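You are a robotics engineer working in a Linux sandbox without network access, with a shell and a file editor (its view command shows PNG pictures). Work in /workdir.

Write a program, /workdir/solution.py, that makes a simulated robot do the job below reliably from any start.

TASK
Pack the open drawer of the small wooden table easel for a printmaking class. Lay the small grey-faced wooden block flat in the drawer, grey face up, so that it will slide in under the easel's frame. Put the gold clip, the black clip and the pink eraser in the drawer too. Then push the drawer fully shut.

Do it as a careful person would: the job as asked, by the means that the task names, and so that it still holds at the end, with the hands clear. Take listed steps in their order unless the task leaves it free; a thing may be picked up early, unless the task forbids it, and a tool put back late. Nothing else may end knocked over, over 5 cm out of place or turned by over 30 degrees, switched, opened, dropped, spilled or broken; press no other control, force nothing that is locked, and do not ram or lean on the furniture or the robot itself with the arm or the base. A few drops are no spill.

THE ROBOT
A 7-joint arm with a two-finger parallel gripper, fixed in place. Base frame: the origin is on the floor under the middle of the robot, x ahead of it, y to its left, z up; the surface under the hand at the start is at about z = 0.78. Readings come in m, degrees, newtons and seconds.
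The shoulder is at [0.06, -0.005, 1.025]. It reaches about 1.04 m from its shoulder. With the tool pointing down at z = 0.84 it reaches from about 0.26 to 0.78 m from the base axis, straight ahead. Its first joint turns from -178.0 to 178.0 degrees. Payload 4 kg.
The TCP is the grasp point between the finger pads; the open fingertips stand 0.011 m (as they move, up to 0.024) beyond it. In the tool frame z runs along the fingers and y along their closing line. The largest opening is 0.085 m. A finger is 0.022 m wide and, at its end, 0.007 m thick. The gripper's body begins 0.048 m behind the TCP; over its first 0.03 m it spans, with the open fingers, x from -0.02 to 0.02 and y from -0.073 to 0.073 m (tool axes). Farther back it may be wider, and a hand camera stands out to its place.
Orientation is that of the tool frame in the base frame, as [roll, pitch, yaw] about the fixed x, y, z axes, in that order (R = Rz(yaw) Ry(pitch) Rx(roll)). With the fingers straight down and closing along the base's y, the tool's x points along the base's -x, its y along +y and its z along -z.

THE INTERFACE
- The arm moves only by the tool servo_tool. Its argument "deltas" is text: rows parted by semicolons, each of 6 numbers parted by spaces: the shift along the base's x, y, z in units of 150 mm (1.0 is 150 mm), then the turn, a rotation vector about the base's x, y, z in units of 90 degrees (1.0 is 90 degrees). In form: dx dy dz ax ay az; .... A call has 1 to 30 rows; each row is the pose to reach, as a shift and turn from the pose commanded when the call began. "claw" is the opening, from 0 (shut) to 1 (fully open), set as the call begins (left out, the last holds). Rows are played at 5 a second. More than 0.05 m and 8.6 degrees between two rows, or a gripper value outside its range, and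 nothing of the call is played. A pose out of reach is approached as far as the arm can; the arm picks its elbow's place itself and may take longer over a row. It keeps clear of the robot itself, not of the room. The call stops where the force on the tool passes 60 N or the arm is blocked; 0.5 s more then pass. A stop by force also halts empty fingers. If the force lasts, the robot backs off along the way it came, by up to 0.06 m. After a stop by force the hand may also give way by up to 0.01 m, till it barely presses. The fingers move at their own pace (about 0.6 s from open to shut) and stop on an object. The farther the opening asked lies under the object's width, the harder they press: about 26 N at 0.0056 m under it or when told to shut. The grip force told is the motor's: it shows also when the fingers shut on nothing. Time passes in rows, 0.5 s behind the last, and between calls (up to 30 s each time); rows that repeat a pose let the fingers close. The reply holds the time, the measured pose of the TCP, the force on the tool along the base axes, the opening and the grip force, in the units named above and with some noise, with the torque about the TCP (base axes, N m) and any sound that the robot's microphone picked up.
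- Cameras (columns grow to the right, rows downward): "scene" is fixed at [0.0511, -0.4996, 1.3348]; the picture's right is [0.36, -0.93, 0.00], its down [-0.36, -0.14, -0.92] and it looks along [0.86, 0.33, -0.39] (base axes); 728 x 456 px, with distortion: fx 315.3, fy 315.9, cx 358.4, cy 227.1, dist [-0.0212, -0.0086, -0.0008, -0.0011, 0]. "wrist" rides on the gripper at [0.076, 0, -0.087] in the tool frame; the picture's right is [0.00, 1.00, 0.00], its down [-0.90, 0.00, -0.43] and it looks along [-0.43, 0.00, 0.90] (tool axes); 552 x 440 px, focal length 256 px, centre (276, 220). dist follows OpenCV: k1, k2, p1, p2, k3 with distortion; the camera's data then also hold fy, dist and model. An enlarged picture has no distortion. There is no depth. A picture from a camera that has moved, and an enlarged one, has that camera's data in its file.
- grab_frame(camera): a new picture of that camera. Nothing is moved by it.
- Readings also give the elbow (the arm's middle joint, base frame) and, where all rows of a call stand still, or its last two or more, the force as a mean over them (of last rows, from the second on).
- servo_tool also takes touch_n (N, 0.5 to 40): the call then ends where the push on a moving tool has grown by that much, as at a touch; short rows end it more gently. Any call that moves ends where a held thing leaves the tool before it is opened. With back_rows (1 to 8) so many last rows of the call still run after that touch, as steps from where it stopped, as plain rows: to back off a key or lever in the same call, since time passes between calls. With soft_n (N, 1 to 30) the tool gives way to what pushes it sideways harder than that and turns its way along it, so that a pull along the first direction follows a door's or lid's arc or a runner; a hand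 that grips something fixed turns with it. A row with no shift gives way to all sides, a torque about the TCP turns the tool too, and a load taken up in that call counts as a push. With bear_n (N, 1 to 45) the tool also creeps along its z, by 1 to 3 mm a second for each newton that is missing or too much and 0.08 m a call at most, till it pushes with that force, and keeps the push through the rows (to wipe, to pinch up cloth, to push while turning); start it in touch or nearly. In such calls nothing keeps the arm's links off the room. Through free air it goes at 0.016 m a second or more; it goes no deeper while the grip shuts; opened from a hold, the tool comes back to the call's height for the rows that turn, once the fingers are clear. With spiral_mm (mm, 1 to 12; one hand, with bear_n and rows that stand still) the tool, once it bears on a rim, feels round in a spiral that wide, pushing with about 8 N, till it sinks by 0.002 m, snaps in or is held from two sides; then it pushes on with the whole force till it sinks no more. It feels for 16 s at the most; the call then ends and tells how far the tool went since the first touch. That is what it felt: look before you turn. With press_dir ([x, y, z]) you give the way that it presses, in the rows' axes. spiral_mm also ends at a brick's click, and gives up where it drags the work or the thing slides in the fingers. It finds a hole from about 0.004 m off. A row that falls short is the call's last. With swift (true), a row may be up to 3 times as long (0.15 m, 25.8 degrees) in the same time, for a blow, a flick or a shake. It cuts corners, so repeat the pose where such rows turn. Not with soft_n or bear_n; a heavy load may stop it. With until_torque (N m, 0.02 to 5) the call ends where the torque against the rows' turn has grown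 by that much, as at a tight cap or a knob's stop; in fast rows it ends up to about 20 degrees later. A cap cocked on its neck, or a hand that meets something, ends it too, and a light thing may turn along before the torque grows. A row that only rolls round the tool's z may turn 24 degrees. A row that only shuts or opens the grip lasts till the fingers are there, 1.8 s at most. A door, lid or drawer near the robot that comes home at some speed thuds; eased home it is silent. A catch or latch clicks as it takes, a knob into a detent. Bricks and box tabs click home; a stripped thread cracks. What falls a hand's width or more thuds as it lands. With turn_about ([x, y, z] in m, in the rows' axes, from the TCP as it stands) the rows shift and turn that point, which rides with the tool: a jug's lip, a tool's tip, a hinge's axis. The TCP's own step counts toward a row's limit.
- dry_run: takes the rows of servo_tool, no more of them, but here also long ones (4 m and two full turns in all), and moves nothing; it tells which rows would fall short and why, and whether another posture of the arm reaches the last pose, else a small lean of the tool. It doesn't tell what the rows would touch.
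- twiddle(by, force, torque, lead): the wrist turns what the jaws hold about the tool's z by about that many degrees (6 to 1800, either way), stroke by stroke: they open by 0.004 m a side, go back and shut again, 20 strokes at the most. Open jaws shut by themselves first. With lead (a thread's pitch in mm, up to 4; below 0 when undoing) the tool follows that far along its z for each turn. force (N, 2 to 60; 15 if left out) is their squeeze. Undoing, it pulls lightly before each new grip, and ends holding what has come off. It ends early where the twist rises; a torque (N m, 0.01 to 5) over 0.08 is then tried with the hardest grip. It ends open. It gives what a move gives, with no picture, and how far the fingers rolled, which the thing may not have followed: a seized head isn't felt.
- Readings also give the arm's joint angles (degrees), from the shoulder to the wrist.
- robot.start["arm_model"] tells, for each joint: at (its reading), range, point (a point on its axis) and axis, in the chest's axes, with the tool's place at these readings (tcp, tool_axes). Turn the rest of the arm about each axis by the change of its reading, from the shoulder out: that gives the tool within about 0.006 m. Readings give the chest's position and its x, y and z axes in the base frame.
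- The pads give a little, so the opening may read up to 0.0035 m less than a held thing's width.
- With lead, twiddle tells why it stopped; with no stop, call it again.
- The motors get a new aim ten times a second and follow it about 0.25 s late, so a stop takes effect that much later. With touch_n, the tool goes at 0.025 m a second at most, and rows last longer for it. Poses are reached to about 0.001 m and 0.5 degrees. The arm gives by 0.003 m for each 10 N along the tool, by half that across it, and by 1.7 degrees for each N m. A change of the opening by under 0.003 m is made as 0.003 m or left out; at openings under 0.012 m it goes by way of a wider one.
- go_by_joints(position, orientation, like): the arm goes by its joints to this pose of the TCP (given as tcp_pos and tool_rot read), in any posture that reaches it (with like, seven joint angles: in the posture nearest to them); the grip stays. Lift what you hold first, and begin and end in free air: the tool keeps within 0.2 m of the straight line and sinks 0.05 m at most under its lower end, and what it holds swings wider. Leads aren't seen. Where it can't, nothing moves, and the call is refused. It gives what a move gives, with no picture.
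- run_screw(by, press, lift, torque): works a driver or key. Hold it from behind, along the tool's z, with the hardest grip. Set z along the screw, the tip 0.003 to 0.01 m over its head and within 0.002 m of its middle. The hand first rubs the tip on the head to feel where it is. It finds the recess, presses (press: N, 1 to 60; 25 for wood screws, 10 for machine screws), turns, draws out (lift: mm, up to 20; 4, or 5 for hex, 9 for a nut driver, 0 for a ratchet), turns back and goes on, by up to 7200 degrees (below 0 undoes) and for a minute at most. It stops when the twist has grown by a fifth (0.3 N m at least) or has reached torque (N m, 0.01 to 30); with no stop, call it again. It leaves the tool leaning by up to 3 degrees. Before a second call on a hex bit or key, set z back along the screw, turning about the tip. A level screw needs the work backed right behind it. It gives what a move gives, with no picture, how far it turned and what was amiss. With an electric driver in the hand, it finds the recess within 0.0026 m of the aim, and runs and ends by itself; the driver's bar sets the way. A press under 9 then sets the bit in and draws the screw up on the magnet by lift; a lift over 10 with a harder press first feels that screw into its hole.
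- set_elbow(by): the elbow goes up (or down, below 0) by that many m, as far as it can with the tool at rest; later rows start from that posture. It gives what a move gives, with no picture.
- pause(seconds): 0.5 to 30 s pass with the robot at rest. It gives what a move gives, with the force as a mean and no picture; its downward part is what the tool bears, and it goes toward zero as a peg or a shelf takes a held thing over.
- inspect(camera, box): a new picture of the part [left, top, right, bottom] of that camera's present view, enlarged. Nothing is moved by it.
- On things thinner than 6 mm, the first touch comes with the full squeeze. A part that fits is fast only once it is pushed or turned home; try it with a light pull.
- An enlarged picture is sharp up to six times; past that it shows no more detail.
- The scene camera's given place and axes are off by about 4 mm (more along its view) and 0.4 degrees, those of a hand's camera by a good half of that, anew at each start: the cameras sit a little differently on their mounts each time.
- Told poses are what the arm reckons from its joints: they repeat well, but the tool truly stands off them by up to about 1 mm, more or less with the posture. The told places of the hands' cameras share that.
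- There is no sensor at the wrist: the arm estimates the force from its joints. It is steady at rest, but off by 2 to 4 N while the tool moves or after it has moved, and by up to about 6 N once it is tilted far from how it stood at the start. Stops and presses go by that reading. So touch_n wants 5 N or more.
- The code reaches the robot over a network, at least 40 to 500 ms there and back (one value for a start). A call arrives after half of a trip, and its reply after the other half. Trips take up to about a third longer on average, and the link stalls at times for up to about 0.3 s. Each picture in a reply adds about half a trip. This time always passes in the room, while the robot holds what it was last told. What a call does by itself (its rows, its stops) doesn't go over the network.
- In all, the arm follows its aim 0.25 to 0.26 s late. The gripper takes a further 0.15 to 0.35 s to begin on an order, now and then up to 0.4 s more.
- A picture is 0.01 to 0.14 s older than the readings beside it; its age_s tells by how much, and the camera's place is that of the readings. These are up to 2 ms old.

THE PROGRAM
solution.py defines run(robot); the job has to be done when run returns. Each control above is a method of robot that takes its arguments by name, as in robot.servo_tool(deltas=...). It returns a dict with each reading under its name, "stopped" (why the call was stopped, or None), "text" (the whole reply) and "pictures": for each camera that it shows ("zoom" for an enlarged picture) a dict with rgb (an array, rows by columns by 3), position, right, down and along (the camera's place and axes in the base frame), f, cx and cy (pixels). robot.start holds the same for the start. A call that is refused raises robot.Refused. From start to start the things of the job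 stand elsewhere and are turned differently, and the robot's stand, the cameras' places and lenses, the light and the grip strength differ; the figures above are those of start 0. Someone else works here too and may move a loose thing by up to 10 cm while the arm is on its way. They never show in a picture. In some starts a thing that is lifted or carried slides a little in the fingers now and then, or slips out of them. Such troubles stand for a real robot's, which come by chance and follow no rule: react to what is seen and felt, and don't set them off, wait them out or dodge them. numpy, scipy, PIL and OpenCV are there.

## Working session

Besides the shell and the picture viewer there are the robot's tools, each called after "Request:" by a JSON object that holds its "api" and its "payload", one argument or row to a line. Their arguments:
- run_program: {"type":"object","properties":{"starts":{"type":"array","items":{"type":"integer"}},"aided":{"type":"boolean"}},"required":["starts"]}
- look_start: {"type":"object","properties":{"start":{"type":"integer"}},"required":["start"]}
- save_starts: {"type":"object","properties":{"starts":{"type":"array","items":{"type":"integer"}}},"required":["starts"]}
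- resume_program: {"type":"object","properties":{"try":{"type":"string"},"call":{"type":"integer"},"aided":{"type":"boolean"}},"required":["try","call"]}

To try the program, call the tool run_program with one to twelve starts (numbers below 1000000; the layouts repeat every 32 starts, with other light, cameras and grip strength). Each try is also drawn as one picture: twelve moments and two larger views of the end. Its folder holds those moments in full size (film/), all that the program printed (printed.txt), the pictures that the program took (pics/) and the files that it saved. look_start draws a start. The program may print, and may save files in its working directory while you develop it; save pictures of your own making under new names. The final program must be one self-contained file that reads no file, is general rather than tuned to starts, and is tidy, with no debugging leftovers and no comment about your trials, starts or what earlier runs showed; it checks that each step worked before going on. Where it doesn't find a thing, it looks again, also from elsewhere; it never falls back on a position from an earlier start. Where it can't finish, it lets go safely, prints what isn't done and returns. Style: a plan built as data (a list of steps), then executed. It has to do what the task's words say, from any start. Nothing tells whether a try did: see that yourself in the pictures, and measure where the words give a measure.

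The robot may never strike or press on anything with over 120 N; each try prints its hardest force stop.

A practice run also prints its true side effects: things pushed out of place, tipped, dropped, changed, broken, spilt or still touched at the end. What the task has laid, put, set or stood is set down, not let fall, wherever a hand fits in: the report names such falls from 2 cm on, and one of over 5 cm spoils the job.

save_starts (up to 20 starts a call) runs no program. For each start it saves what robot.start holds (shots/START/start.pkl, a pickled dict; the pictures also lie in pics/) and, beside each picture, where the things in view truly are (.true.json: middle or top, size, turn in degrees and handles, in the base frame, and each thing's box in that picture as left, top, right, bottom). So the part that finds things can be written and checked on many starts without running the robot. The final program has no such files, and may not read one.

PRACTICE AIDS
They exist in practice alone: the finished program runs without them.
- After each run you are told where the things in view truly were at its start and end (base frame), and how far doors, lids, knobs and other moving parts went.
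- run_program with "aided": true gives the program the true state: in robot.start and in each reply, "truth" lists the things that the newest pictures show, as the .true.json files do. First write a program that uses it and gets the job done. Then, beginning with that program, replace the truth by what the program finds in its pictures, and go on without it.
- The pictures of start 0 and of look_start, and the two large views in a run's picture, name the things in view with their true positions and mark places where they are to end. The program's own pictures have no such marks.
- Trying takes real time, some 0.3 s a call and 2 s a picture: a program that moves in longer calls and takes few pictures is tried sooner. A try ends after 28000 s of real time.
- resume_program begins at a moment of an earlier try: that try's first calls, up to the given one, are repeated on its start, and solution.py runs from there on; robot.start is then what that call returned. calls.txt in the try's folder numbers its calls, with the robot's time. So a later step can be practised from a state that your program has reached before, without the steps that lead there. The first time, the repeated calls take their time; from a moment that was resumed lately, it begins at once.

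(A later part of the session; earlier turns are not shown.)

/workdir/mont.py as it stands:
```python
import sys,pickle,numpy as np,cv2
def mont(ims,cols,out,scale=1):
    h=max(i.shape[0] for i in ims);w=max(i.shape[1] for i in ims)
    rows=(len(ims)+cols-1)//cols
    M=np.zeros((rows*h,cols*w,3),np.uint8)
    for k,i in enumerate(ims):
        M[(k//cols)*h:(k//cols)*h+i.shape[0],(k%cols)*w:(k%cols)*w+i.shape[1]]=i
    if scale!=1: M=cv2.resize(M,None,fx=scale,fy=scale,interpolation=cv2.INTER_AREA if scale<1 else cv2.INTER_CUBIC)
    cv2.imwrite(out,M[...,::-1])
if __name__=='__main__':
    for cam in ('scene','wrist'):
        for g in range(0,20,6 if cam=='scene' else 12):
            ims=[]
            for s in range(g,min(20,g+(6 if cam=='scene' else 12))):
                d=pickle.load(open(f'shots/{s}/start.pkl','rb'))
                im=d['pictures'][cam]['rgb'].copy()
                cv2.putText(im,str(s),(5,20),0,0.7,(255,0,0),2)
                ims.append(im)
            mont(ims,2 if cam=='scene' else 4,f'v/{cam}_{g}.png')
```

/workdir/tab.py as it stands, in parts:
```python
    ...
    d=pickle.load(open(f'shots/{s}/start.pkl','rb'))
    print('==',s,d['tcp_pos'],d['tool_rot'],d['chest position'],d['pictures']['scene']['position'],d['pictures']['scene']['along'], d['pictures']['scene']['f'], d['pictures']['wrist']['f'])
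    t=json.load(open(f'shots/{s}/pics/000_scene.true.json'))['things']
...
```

View /workdir/v/scene_0.png

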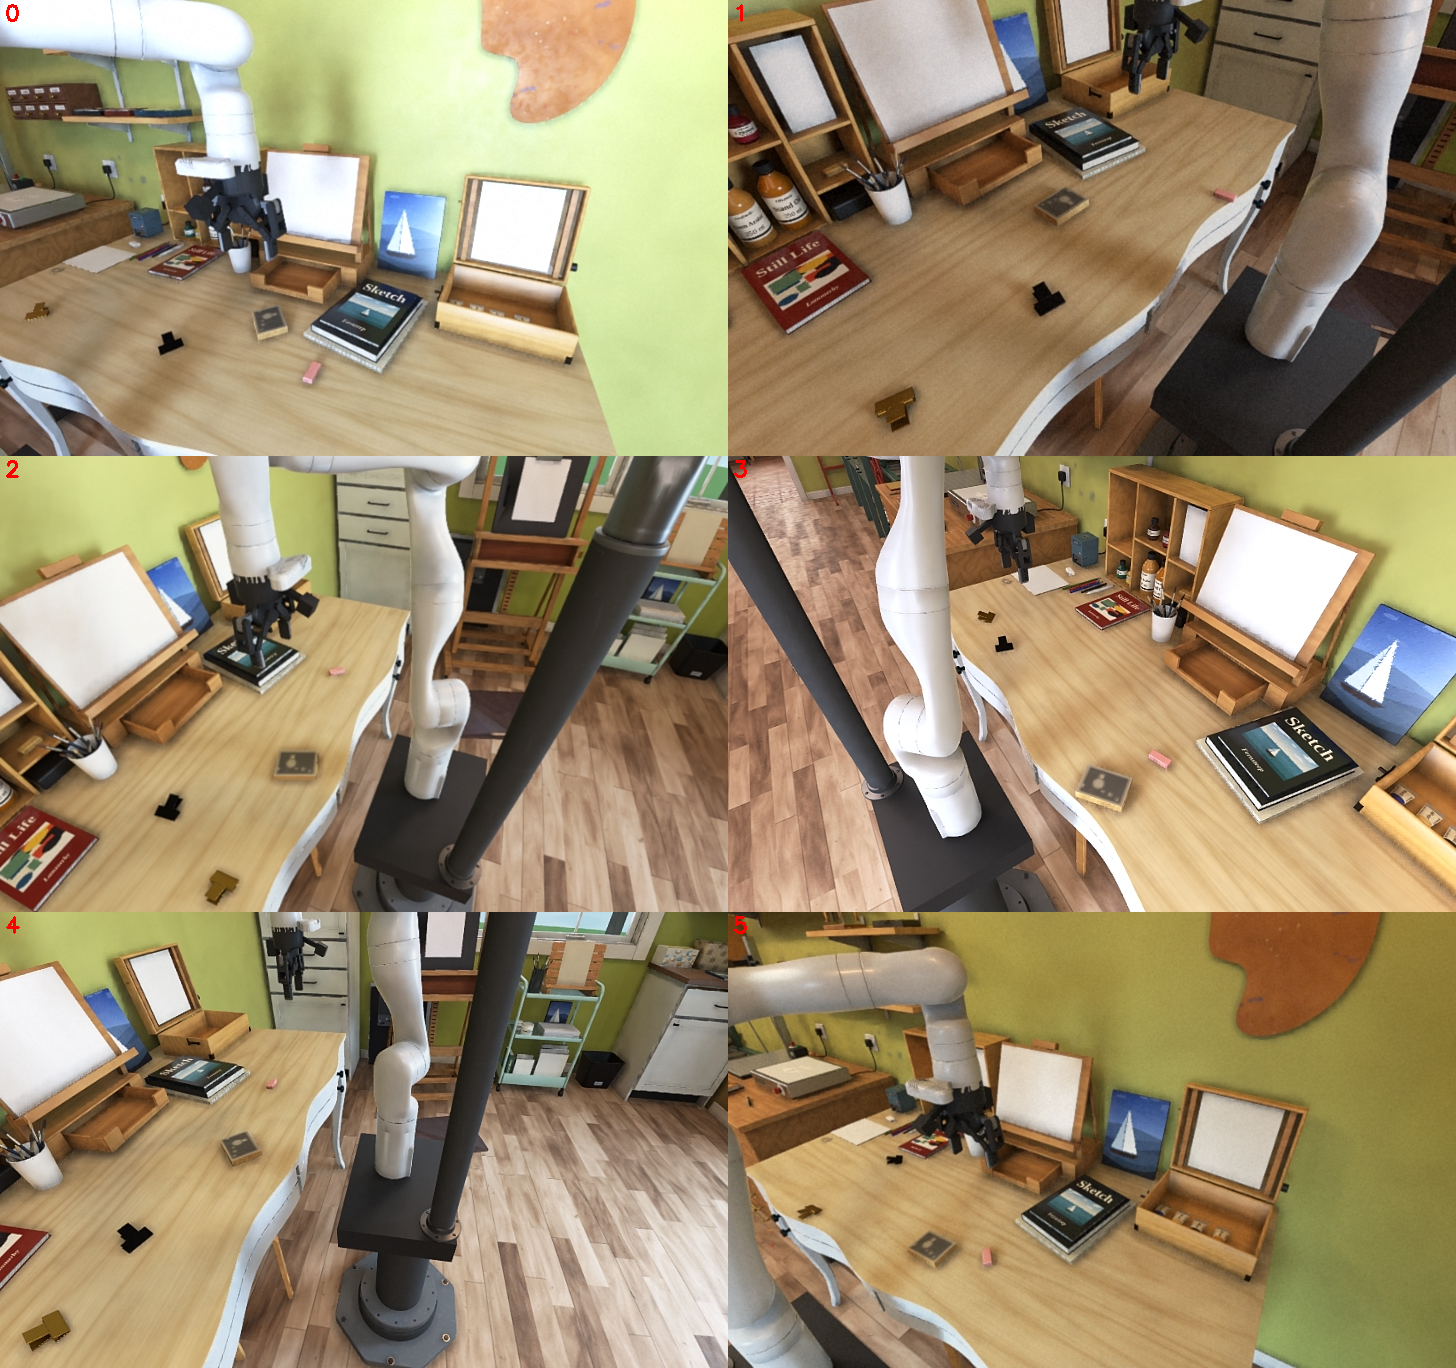

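View /workdir/v/wrist_0.png

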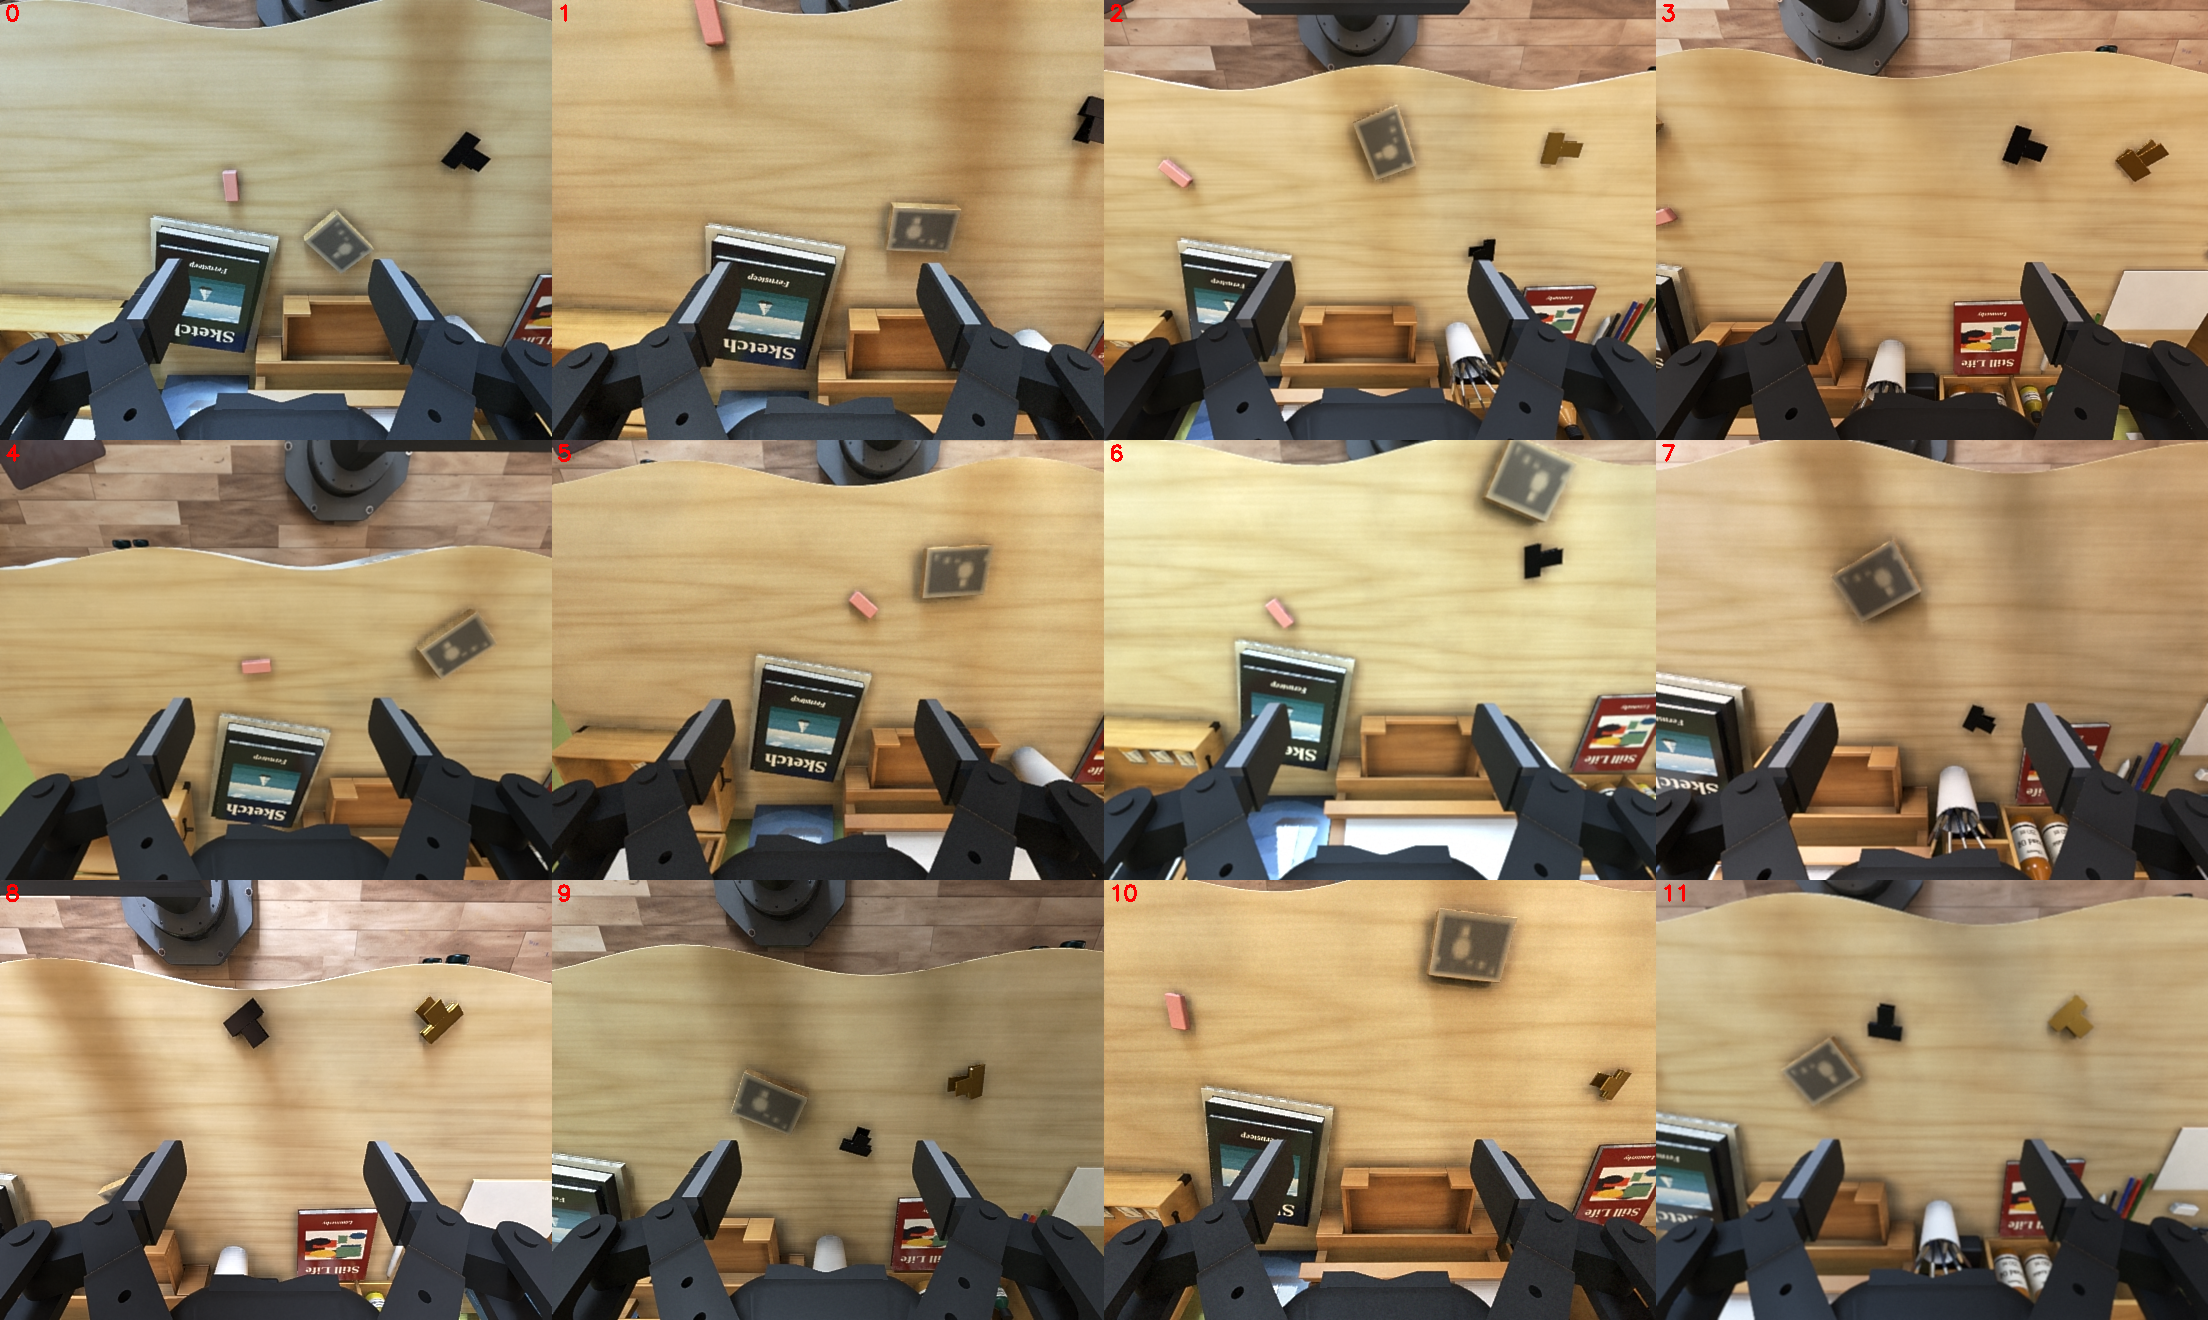

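```bash
cd /workdir; cat > lib0.py <<'E'
import numpy as np, pickle
from scipy.spatial.transform import Rotation as Rot
def Rof(r): return Rot.from_euler('xyz',r['tool_rot'],degrees=True)
DOWN=Rot.from_euler('xyz',[180,0,180],degrees=True)
def ori(yaw=0,lean=0,side=0):
    return Rot.from_euler('x',side,degrees=True)*Rot.from_euler('y',-lean,degrees=True)*Rot.from_euler('z',yaw,degrees=True)*DOWN
class A:
    def __init__(s,robot): s.r=robot; s.last=robot.start; s.shots=[]
    def go(s,p,R,step=0.04,**k):
        p0=np.array(s.last['tcp_pos']);R0=Rof(s.last)
        d=np.array(p)-p0; w=(R*R0.inv()).as_rotvec()
        n=int(max(1,np.ceil(np.linalg.norm(d)/step),np.ceil(np.degrees(np.linalg.norm(w))/8)))
        rows=[np.r_[d*(i/n)/0.15,np.degrees(w)*(i/n)/90] for i in range(1,n+1)]
        s.last=s.r.servo_tool(deltas=';'.join(' '.join('%.5f'%x for x in r) for r in rows),**k)
        print('go',np.round(p,4),'->',s.last['text'].replace('\n',' | '),list(s.last.get('pictures',{}).keys()))
        return s.last
    def shot(s,cam='wrist',box=None):
        r=s.r.grab_frame(camera=cam) if box is None else s.r.inspect(camera=cam,box=box)
        for k,p in r['pictures'].items(): s.shots.append(p)
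        return r
E
cat lib0.py > solution.py; cat >> solution.py <<'E'
def run(robot):
    a=A(robot)
    print([t for t in robot.start['truth']] if 'truth' in robot.start else None)
    y=-0.015
    a.go([0.6,y,1.0],ori(0,10)); r=a.shot(); print(r['text']); print(r.keys())
    a.go([0.68,y,0.92],ori(0,10)); a.shot()
    a.go([0.74,y,0.92],ori(0,0)); a.shot()
    a.go([0.64,y,0.86],ori(0,40)); a.shot()
    a.go([0.66,y,0.84],ori(0,55)); a.shot()
    a.go([0.62,y,0.95],ori(0,20)); 
    a.go([0.68,y+0.1,0.92],ori(-50,15)); a.shot()
    a.go([0.68,y-0.1,0.92],ori(50,15)); a.shot()
    a.go([0.55,y,1.1],ori(0,45)); a.shot()
    a.go([0.44,0.139,0.86],ori(0,0)); a.shot()
    a.go([0.44,0.139,0.83],ori(-30,0)); a.shot()
    a.go([0.44,0.139,0.83],ori(60,0)); a.shot()
    a.go([0.40,0.139,0.83],ori(0,30)); a.shot()
    r=a.shot('scene',[240,220,380,320]); print(r['text'], {k:v for k,v in r['pictures']['zoom'].items() if k!='rgb'}, r['pictures']['zoom']['rgb'].shape)
    a.shot('wrist',[200,120,360,280])
    pickle.dump(a.shots,open('shots.pkl','wb'))
E
```

```text
(no output)
```

Request:
{"api": "run_program", "payload": {
  "starts": [0],
  "aided": true
}}

```text
start 0: the program ran to its end; ended at 40 s after 27 calls; force stops 0; side effects: none; picture: runs/003_start0/film.png
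truly, at the start (base frame, m): lino block middle [0.593, -0.043, 0.789], turned -135.0 degrees; table easel drawer compartment top [0.805, -0.015, 0.791], turned -90.0 degrees; drawing board clip middle [0.386, 0.588, 0.785], turned -45.0 degrees; drawing board clip middle [0.441, 0.139, 0.785], turned -30.0 degrees; eraser middle [0.489, -0.226, 0.786], turned -178.0 degrees; table easel drawer middle [0.809, -0.015, 0.802], slid to 0.11 (shut 0.0, open 0.12); sketchbook middle [0.709, -0.288, 0.818], turned -101.0 degrees; desk second upper drawer middle [0.435, -0.318, 0.717], slid to 0.0 (shut 0.0, open 0.336); board clip jaw middle [0.438, 0.134, 0.791], turned to -0.0 degrees (shut 0.0, open 28.0); art book middle [0.704, -0.286, 0.803], turned -103.0 degrees; sketchbook middle [0.707, -0.286, 0.786], turned -101.0 degrees
truly, at the end (base frame, m): lino block middle [0.593, -0.043, 0.789], turned -135.0 degrees; table easel drawer compartment top [0.805, -0.015, 0.791], turned -90.0 degrees; drawing board clip middle [0.386, 0.588, 0.785], turned -45.0 degrees; drawing board clip middle [0.441, 0.139, 0.785], turned -30.0 degrees; eraser middle [0.489, -0.226, 0.786], turned -178.0 degrees; table easel drawer middle [0.809, -0.015, 0.802], slid to 0.11 (shut 0.0, open 0.12); board clip jaw middle [0.438, 0.134, 0.791], turned to -0.0 degrees (shut 0.0, open 28.0); desk first upper drawer middle [0.436, 0.39, 0.717], slid to 0.0 (shut 0.0, open 0.336); desk first lower drawer middle [0.436, 0.39, 0.652], slid to 0.0 (shut 0.0, open 0.336); round brush middle [0.782, 0.211, 0.861], turned 145.0 degrees; round brush middle [0.783, 0.231, 0.859], turned 168.0 degrees; brush cup middle [0.805, 0.22, 0.826], turned 180.0 degrees; round brush middle [0.807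, 0.24, 0.851], turned 169.0 degrees; round brush middle [0.822, 0.238, 0.861], turned 153.0 degrees; round brush middle [0.828, 0.221, 0.858], turned 133.0 degrees; board clip jaw middle [0.382, 0.584, 0.791], turned to -0.0 degrees (shut 0.0, open 28.0)
truly, parts that move: table easel drawer slides from 0 (shut) to 120 (open) mm: 110 at the start, 110 to 110 on the way, 110 at the end; desk second upper drawer slides from 0 (shut) to 336 (open) mm: 0 at the start, 0 to 0 on the way, 0 at the end; board clip jaw turns from 0 (shut) to 28 (open) degrees: -0 at the start, -0 to -0 on the way, -0 at the end; pochade box clasp turns from 0 (shut) to 90 (open) degrees: -0 at the start, -0 to -0 on the way, -0 at the end; desk first upper drawer slides from 0 (shut) to 336 (open) mm: 0 at the start, 0 to 0 on the way, 0 at the end; desk first lower drawer slides from 0 (shut) to 336 (open) mm: 0 at the start, 0 to 0 on the way, 0 at the end; board clip jaw turns from 0 (shut) to 28 (open) degrees: -0 at the start, -0 to -0 on the way, -0 at the end; board clip jaw turns from 0 (shut) to 28 (open) degrees: -0 at the start, -0 to -0 on the way, -0 at the end
er_force: 0.0 | joint angles: [60.7, 51.7, 126.7, 117.6, -82.4, 83.7, -107.1] | elbow: [0.237, 0.2831, 1.2822] | joints allow a turn about the tool's z of: [60.0, -320.0] | chest position: [-0.0001, -0.0, 1.0248] | chest axes: [[1.0, 0.0, 0.0], [0.0, 1.0, 0.0], [0.0, 0.0, 1.0]] []
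go [0.44  0.139 0.86 ] -> clock: 27.1 | tcp_pos: [0.4395, 0.139, 0.8589] | tool_rot: [-179.6, -0.3, 179.8] | ft_force: [0.7, -0.8, 1.8] | ft_torque: [0.26, 0.11, -0.12] | gripper_width: 0.0853 | finger_force: 0.0 | joint angles: [67.6, 73.5, 104.2, 111.6, -68.8, 96.4, -132.9] | elbow: [0.2271, 0.369, 1.1391] | joints allow a turn about the tool's z of: [40.0, -360.0] | chest position: [-0.0001, -0.0, 1.0248] | chest axes: [[1.0, 0.0, 0.0], [0.0, 1.0, 0.0], [0.0, 0.0, 1.0]] []
go [0.44  0.139 0.83 ] -> clock: 29.1 | tcp_pos: [0.4407, 0.1383, 0.8305] | tool_rot: [179.9, 0.2, 150.0] | ft_force: [1.2, -0.6, 2.9] | ft_torque: [0.06, 0.24, -0.16] | gripper_width: 0.0853 | finger_force: 0.1 | joint angles: [66.7, 78.9, 104.5, 113.8, -74.0, 98.3, -160.3] | elbow: [0.236, 0.375, 1.1] | joints allow a turn about the tool's z of: [10.0, -360.0] | chest position: [-0.0001, -0.0, 1.0248] | chest axes: [[1.0, 0.0, 0.0], [0.0, 1.0, 0.0], [0.0, 0.0, 1.0]] []
go [0.44  0.139 0.83 ] -> clock: 32.7 | tcp_pos: [0.4403, 0.1398, 0.8302] | tool_rot: [-180.0, -0.1, -119.5] | ft_force: [1.4, -0.2, 0.4] | ft_torque: [0.11, 0.18, -0.04] | gripper_width: 0.0853 | finger_force: 0.0 | joint angles: [67.9, 70.5, 95.9, 113.6, -69.7, 87.4, -73.3] | elbow: [0.2209, 0.3651, 1.1599] | joints allow a turn about the tool's z of: [100.0, -360.0] | chest position: [-0.0001, -0.0, 1.0248] | chest axes: [[1.0, 0.0, 0.0], [0.0, 1.0, 0.0], [0.0, 0.0, 1.0]] []
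go [0.4   0.139 0.83 ] -> clock: 38.8 | tcp_pos: [0.3992, 0.1388, 0.8301] | tool_rot: [179.5, 30.1, 179.5] | ft_force: [1.3, 0.3, 0.1] | ft_torque: [-0.03, 0.26, -0.13] | gripper_width: 0.0853 | finger_force: 0.0 | joint angles: [25.7, 25.6, -13.9, 145.1, -58.2, -27.8, -157.1] | elbow: [0.2251, 0.073, 1.405] | joints allow a turn about the tool's z of: [20.0, -330.0] | chest position: [-0.0001, -0.0, 1.0248] | chest axes: [[1.0, 0.0, 0.0], [0.0, 1.0, 0.0], [0.0, 0.0, 1.0]] []
4.52 times; it has an f, cx and cy of its own {'position': array([ 0.0511, -0.4996,  1.3348]), 'right': array([ 0.3564, -0.9343,  0.    ]), 'down': array([-0.3622, -0.1382, -0.9218]), 'along': array([ 0.8613,  0.3285, -0.3877]), 'f': 1424.6, 'cx': 583.6, 'cy': 31.9, 'age_s': 0.139} (453, 728, 3)
```

```bash
cd /workdir; ls -R runs/003_start0 | head -60; cut -c1-420 runs/003_start0/printed.txt | head -30; cat runs/003_start0/calls.txt | cut -c1-150 | head -8
```

```text
runs/003_start0:
calls.txt
film
film.png
pics
printed.txt
shots.pkl
solution.py

runs/003_start0/film:
00_0s.png
01_6s.png
02_6s.png
03_11s.png
04_18s.png
05_18s.png
06_24s.png
07_24s.png
08_29s.png
09_39s.png
10_39s.png
11_40s.png

runs/003_start0/pics:
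000_scene.json
000_scene.png
000_wrist.json
000_wrist.png
002_wrist.json
002_wrist.png
004_wrist.json
004_wrist.png
007_wrist.json
007_wrist.png
009_wrist.json
009_wrist.png
012_wrist.json
012_wrist.png
016_wrist.json
016_wrist.png
018_wrist.json
018_wrist.png
021_wrist.json
021_wrist.png
023_wrist.json
023_wrist.png
025_wrist.json
025_wrist.png
028_wrist.json
028_wrist.png
031_wrist.json
031_wrist.png
032_zoom.json
032_zoom.png
033_zoom.json
033_zoom.png
[{'name': 'lino block', 'centre': [0.593, -0.043, 0.789], 'size': [0.1, 0.075, 0.019], 'yaw': -135.0, 'tilt': 0, 'foot_top_z': [0.78, 0.799]}, {'name': 'table easel drawer compartment', 'top': [0.805, -0.015, 0.791], 'size': [0.224, 0.15], 'yaw': -90.0}, {'name': 'drawing board clip', 'centre': [0.386, 0.588, 0.785], 'size': [0.052, 0.052, 0.009], 'yaw': -45.0, 'tilt': 0, 'foot_top_z': [0.78, 0.789]}, {'name': 'drawi
go [ 0.6   -0.015  1.   ] -> clock: 2.2 | tcp_pos: [0.6003, -0.0143, 0.9999] | tool_rot: [-180.0, 10.1, 179.9] | ft_force: [0.4, -0.8, -0.8] | ft_torque: [0.13, -0.06, -0.16] | gripper_width: 0.0853 | finger_force: 0.1 | joint angles: [14.3, 27.3, 25.4, 82.3, -14.2, 63.2, -167.1] | elbow: [0.2511, 0.042, 1.397] | joints allow a turn about the tool's z of: [40.0, -360.0] | chest position: [-0.0001, -0.0, 1.0248] | che
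taken
dict_keys(['stopped', 'text', 'taken', 'truth', 'pictures'])
go [ 0.68  -0.015  0.92 ] -> clock: 4.0 | tcp_pos: [0.68, -0.016, 0.9198] | tool_rot: [-179.9, 10.0, 179.9] | ft_force: [-0.5, -0.9, 2.3] | ft_torque: [0.16, -0.2, -0.01] | gripper_width: 0.0853 | finger_force: 0.0 | joint angles: [10.5, 41.9, 23.5, 71.9, -19.1, 59.8, -165.6] | elbow: [0.339, 0.0459, 1.3361] | joints allow a turn about the tool's z of: [30.0, -360.0] | chest position: [-0.0002, -0.0, 1.0248] | chest 
go [ 0.74  -0.015  0.92 ] -> clock: 5.9 | tcp_pos: [0.739, -0.0145, 0.9202] | tool_rot: [179.8, -0.1, -179.9] | ft_force: [-1.0, -1.8, 0.9] | ft_torque: [0.27, -0.1, -0.23] | gripper_width: 0.0853 | finger_force: 0.1 | joint angles: [5.6, 61.0, 29.8, 31.2, -25.9, 91.3, -170.6] | elbow: [0.428, 0.03, 1.2261] | joints allow a turn about the tool's z of: [10.0, -360.0] | chest position: [-0.0001, -0.0, 1.0248] | chest a
go [ 0.64  -0.015  0.86 ] -> clock: 9.2 | tcp_pos: [0.6405, -0.0151, 0.8599] | tool_rot: [-179.9, 39.9, -180.0] | ft_force: [2.1, 0.0, 0.3] | ft_torque: [0.14, 0.35, -0.05] | gripper_width: 0.0853 | finger_force: 0.0 | joint angles: [-19.1, 36.5, -23.4, 117.5, -40.8, -16.3, -131.6] | elbow: [0.2931, -0.087, 1.364] | joints allow a turn about the tool's z of: [130.0, -360.0] | chest position: [-0.0001, -0.0, 1.0248] |
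go [ 0.66  -0.015  0.84 ] -> clock: 10.9 | tcp_pos: [0.6593, -0.0146, 0.8405] | tool_rot: [179.9, 55.1, 179.8] | ft_force: [2.5, 0.8, -1.2] | ft_torque: [0.0, 0.26, -0.16] | gripper_width: 0.0853 | finger_force: 0.0 | joint angles: [-27.8, 51.4, -35.8, 125.3, -16.7, -49.0, -144.4] | elbow: [0.3459, -0.1581, 1.2901] | joints allow a turn about the tool's z of: [130.0, -360.0] | chest position: [-0.0, -0.0, 1.0248] | c
go [ 0.62  -0.015  0.95 ] -> clock: 14.9 | tcp_pos: [0.6209, -0.0161, 0.9488] | tool_rot: [179.8, 20.1, -179.7] | ft_force: [1.3, -0.3, 1.0] | ft_torque: [-0.03, 0.16, -0.04] | gripper_width: 0.0853 | finger_force: 0.0 | joint angles: [25.5, 30.1, 42.1, 96.1, -33.8, 44.6, -149.4] | elbow: [0.2572, 0.086, 1.3869] | joints allow a turn about the tool's z of: [50.0, -360.0] | chest position: [-0.0001, -0.0, 1.0248] | ch
go [0.68  0.085 0.92 ] -> clock: 18.1 | tcp_pos: [0.6647, 0.0598, 0.9283] | tool_rot: [170.7, 12.9, 141.9] | ft_force: [0.9, -0.2, 1.8] | ft_torque: [0.11, 0.15, -0.12] | gripper_width: 0.0853 | finger_force: 0.1 | joint angles: [44.7, 69.1, 99.8, 83.2, -80.2, 89.3, -175.7] | elbow: [0.3502, 0.269, 1.1689] | out of reach, approached as far as the arm can: row 6 (row 6: joint 7 at its end (1 is at the shoulder); short
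go [ 0.68  -0.115  0.92 ] -> clock: 21.4 | tcp_pos: [0.6802, -0.1147, 0.9206] | tool_rot: [-168.7, 9.8, -128.8] | ft_force: [1.6, -0.2, 1.2] | ft_torque: [0.13, 0.27, -0.18] | gripper_width: 0.0853 | finger_force: 0.0 | joint angles: [22.9, 66.0, 91.3, 76.8, -79.4, 88.3, -74.7] | elbow: [0.421, 0.139, 1.1901] | joints allow a turn about the tool's z of: [100.0, -330.0] | chest position: [-0.0001, -0.0, 1.0248] | ches
go [ 0.55  -0.015  1.1  ] -> clock: 24.4 | tcp_pos: [0.5495, -0.0154, 1.0999] | tool_rot: [179.9, 45.1, 179.8] | ft_force: [1.8, 0.5, -0.5] | ft_torque: [0.02, 0.14, -0.04] | gripper_width: 0.0853 | finger_force: 0.0 | joint angles: [60.7, 51.7, 126.7, 117.6, -82.4, 83.7, -107.1] | elbow: [0.237, 0.2831, 1.2822] | joints allow a turn about the tool's z of: [60.0, -320.0] | chest position: [-0.0001, -0.0, 1.0248] | ch
go [0.44  0.139 0.86 ] -> clock: 27.1 | tcp_pos: [0.4395, 0.139, 0.8589] | tool_rot: [-179.6, -0.3, 179.8] | ft_force: [0.7, -0.8, 1.8] | ft_torque: [0.26, 0.11, -0.12] | gripper_width: 0.0853 | finger_force: 0.0 | joint angles: [67.6, 73.5, 104.2, 111.6, -68.8, 96.4, -132.9] | elbow: [0.2271, 0.369, 1.1391] | joints allow a turn about the tool's z of: [40.0, -360.0] | chest position: [-0.0001, -0.0, 1.0248] | chest 
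go [0.44  0.139 0.83 ] -> clock: 29.1 | tcp_pos: [0.4407, 0.1383, 0.8305] | tool_rot: [179.9, 0.2, 150.0] | ft_force: [1.2, -0.6, 2.9] | ft_torque: [0.06, 0.24, -0.16] | gripper_width: 0.0853 | finger_force: 0.1 | joint angles: [66.7, 78.9, 104.5, 113.8, -74.0, 98.3, -160.3] | elbow: [0.236, 0.375, 1.1] | joints allow a turn about the tool's z of: [10.0, -360.0] | chest position: [-0.0001, -0.0, 1.0248] | chest axes:
go [0.44  0.139 0.83 ] -> clock: 32.7 | tcp_pos: [0.4403, 0.1398, 0.8302] | tool_rot: [-180.0, -0.1, -119.5] | ft_force: [1.4, -0.2, 0.4] | ft_torque: [0.11, 0.18, -0.04] | gripper_width: 0.0853 | finger_force: 0.0 | joint angles: [67.9, 70.5, 95.9, 113.6, -69.7, 87.4, -73.3] | elbow: [0.2209, 0.3651, 1.1599] | joints allow a turn about the tool's z of: [100.0, -360.0] | chest position: [-0.0001, -0.0, 1.0248] | ches
go [0.4   0.139 0.83 ] -> clock: 38.8 | tcp_pos: [0.3992, 0.1388, 0.8301] | tool_rot: [179.5, 30.1, 179.5] | ft_force: [1.3, 0.3, 0.1] | ft_torque: [-0.03, 0.26, -0.13] | gripper_width: 0.0853 | finger_force: 0.0 | joint angles: [25.7, 25.6, -13.9, 145.1, -58.2, -27.8, -157.1] | elbow: [0.2251, 0.073, 1.405] | joints allow a turn about the tool's z of: [20.0, -330.0] | chest position: [-0.0001, -0.0, 1.0248] | chest 
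4.52 times; it has an f, cx and cy of its own {'position': array([ 0.0511, -0.4996,  1.3348]), 'right': array([ 0.3564, -0.9343,  0.    ]), 'down': array([-0.3622, -0.1382, -0.9218]), 'along': array([ 0.8613,  0.3285, -0.3877]), 'f': 1424.6, 'cx': 583.6, 'cy': 31.9, 'age_s': 0.139} (453, 728, 3)
1 2.2 s servo_tool
2 2.5 s grab_frame
3 4.0 s servo_tool
4 4.2 s grab_frame
5 5.9 s servo_tool
6 6.2 s grab_frame
7 9.2 s servo_tool
8 9.5 s grab_frame
```

View /workdir/runs/003_start0/film.png

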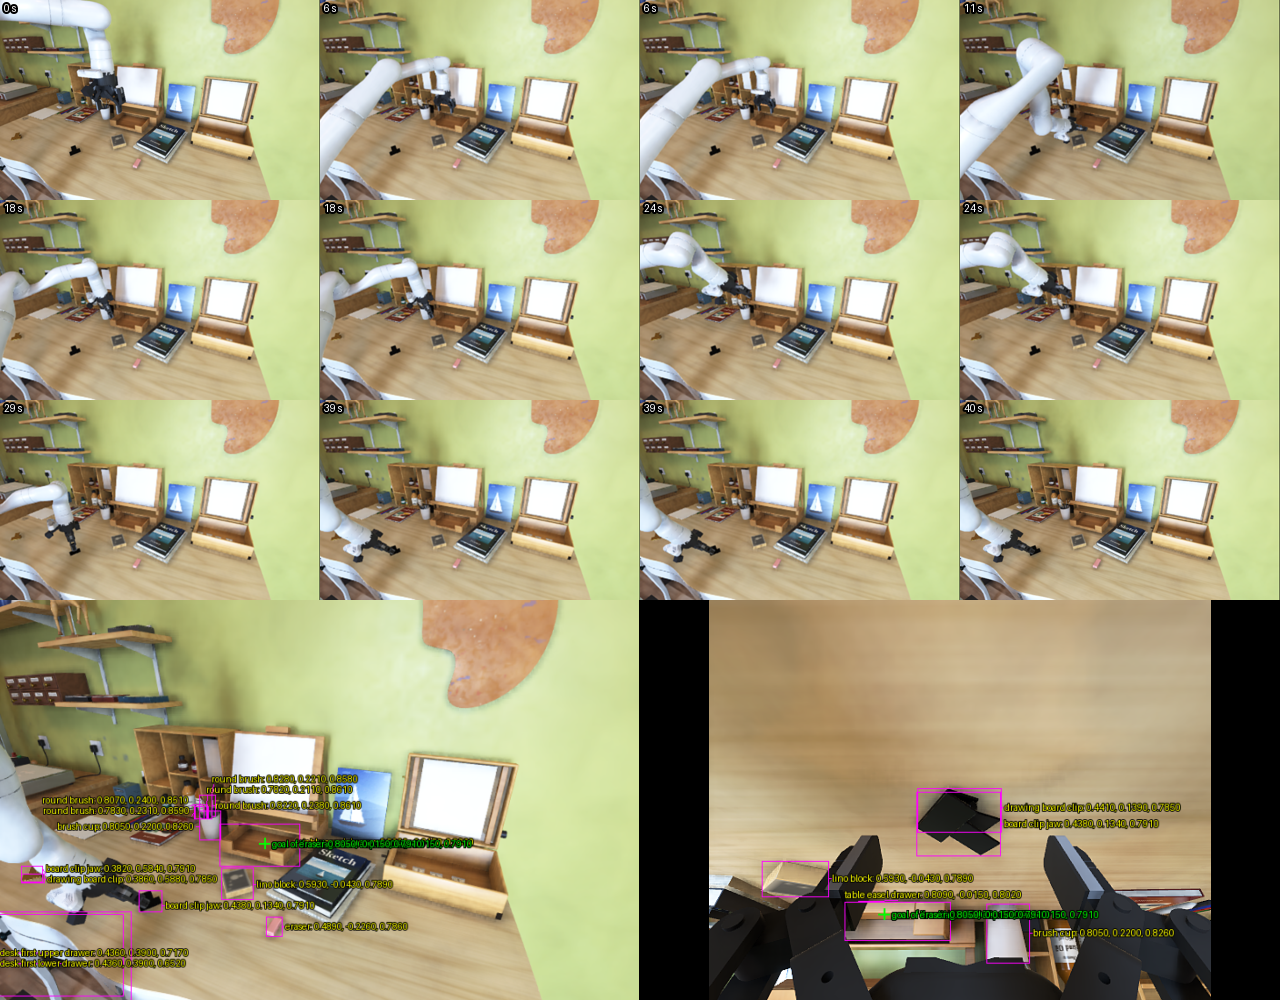

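```bash
cd /workdir; python3 -c "
import pickle,cv2
from mont import mont
S=pickle.load(open('runs/003_start0/shots.pkl','rb'))
mont([s['rgb'][:,:] for s in S[:4]],2,'v/a.png',1.5)
mont([s['rgb'][:,:] for s in S[4:8]],2,'v/b.png',1.5)
mont([s['rgb'][:,:] for s in S[8:]],3,'v/c.png',1)
"
```

```text
(no output)
```

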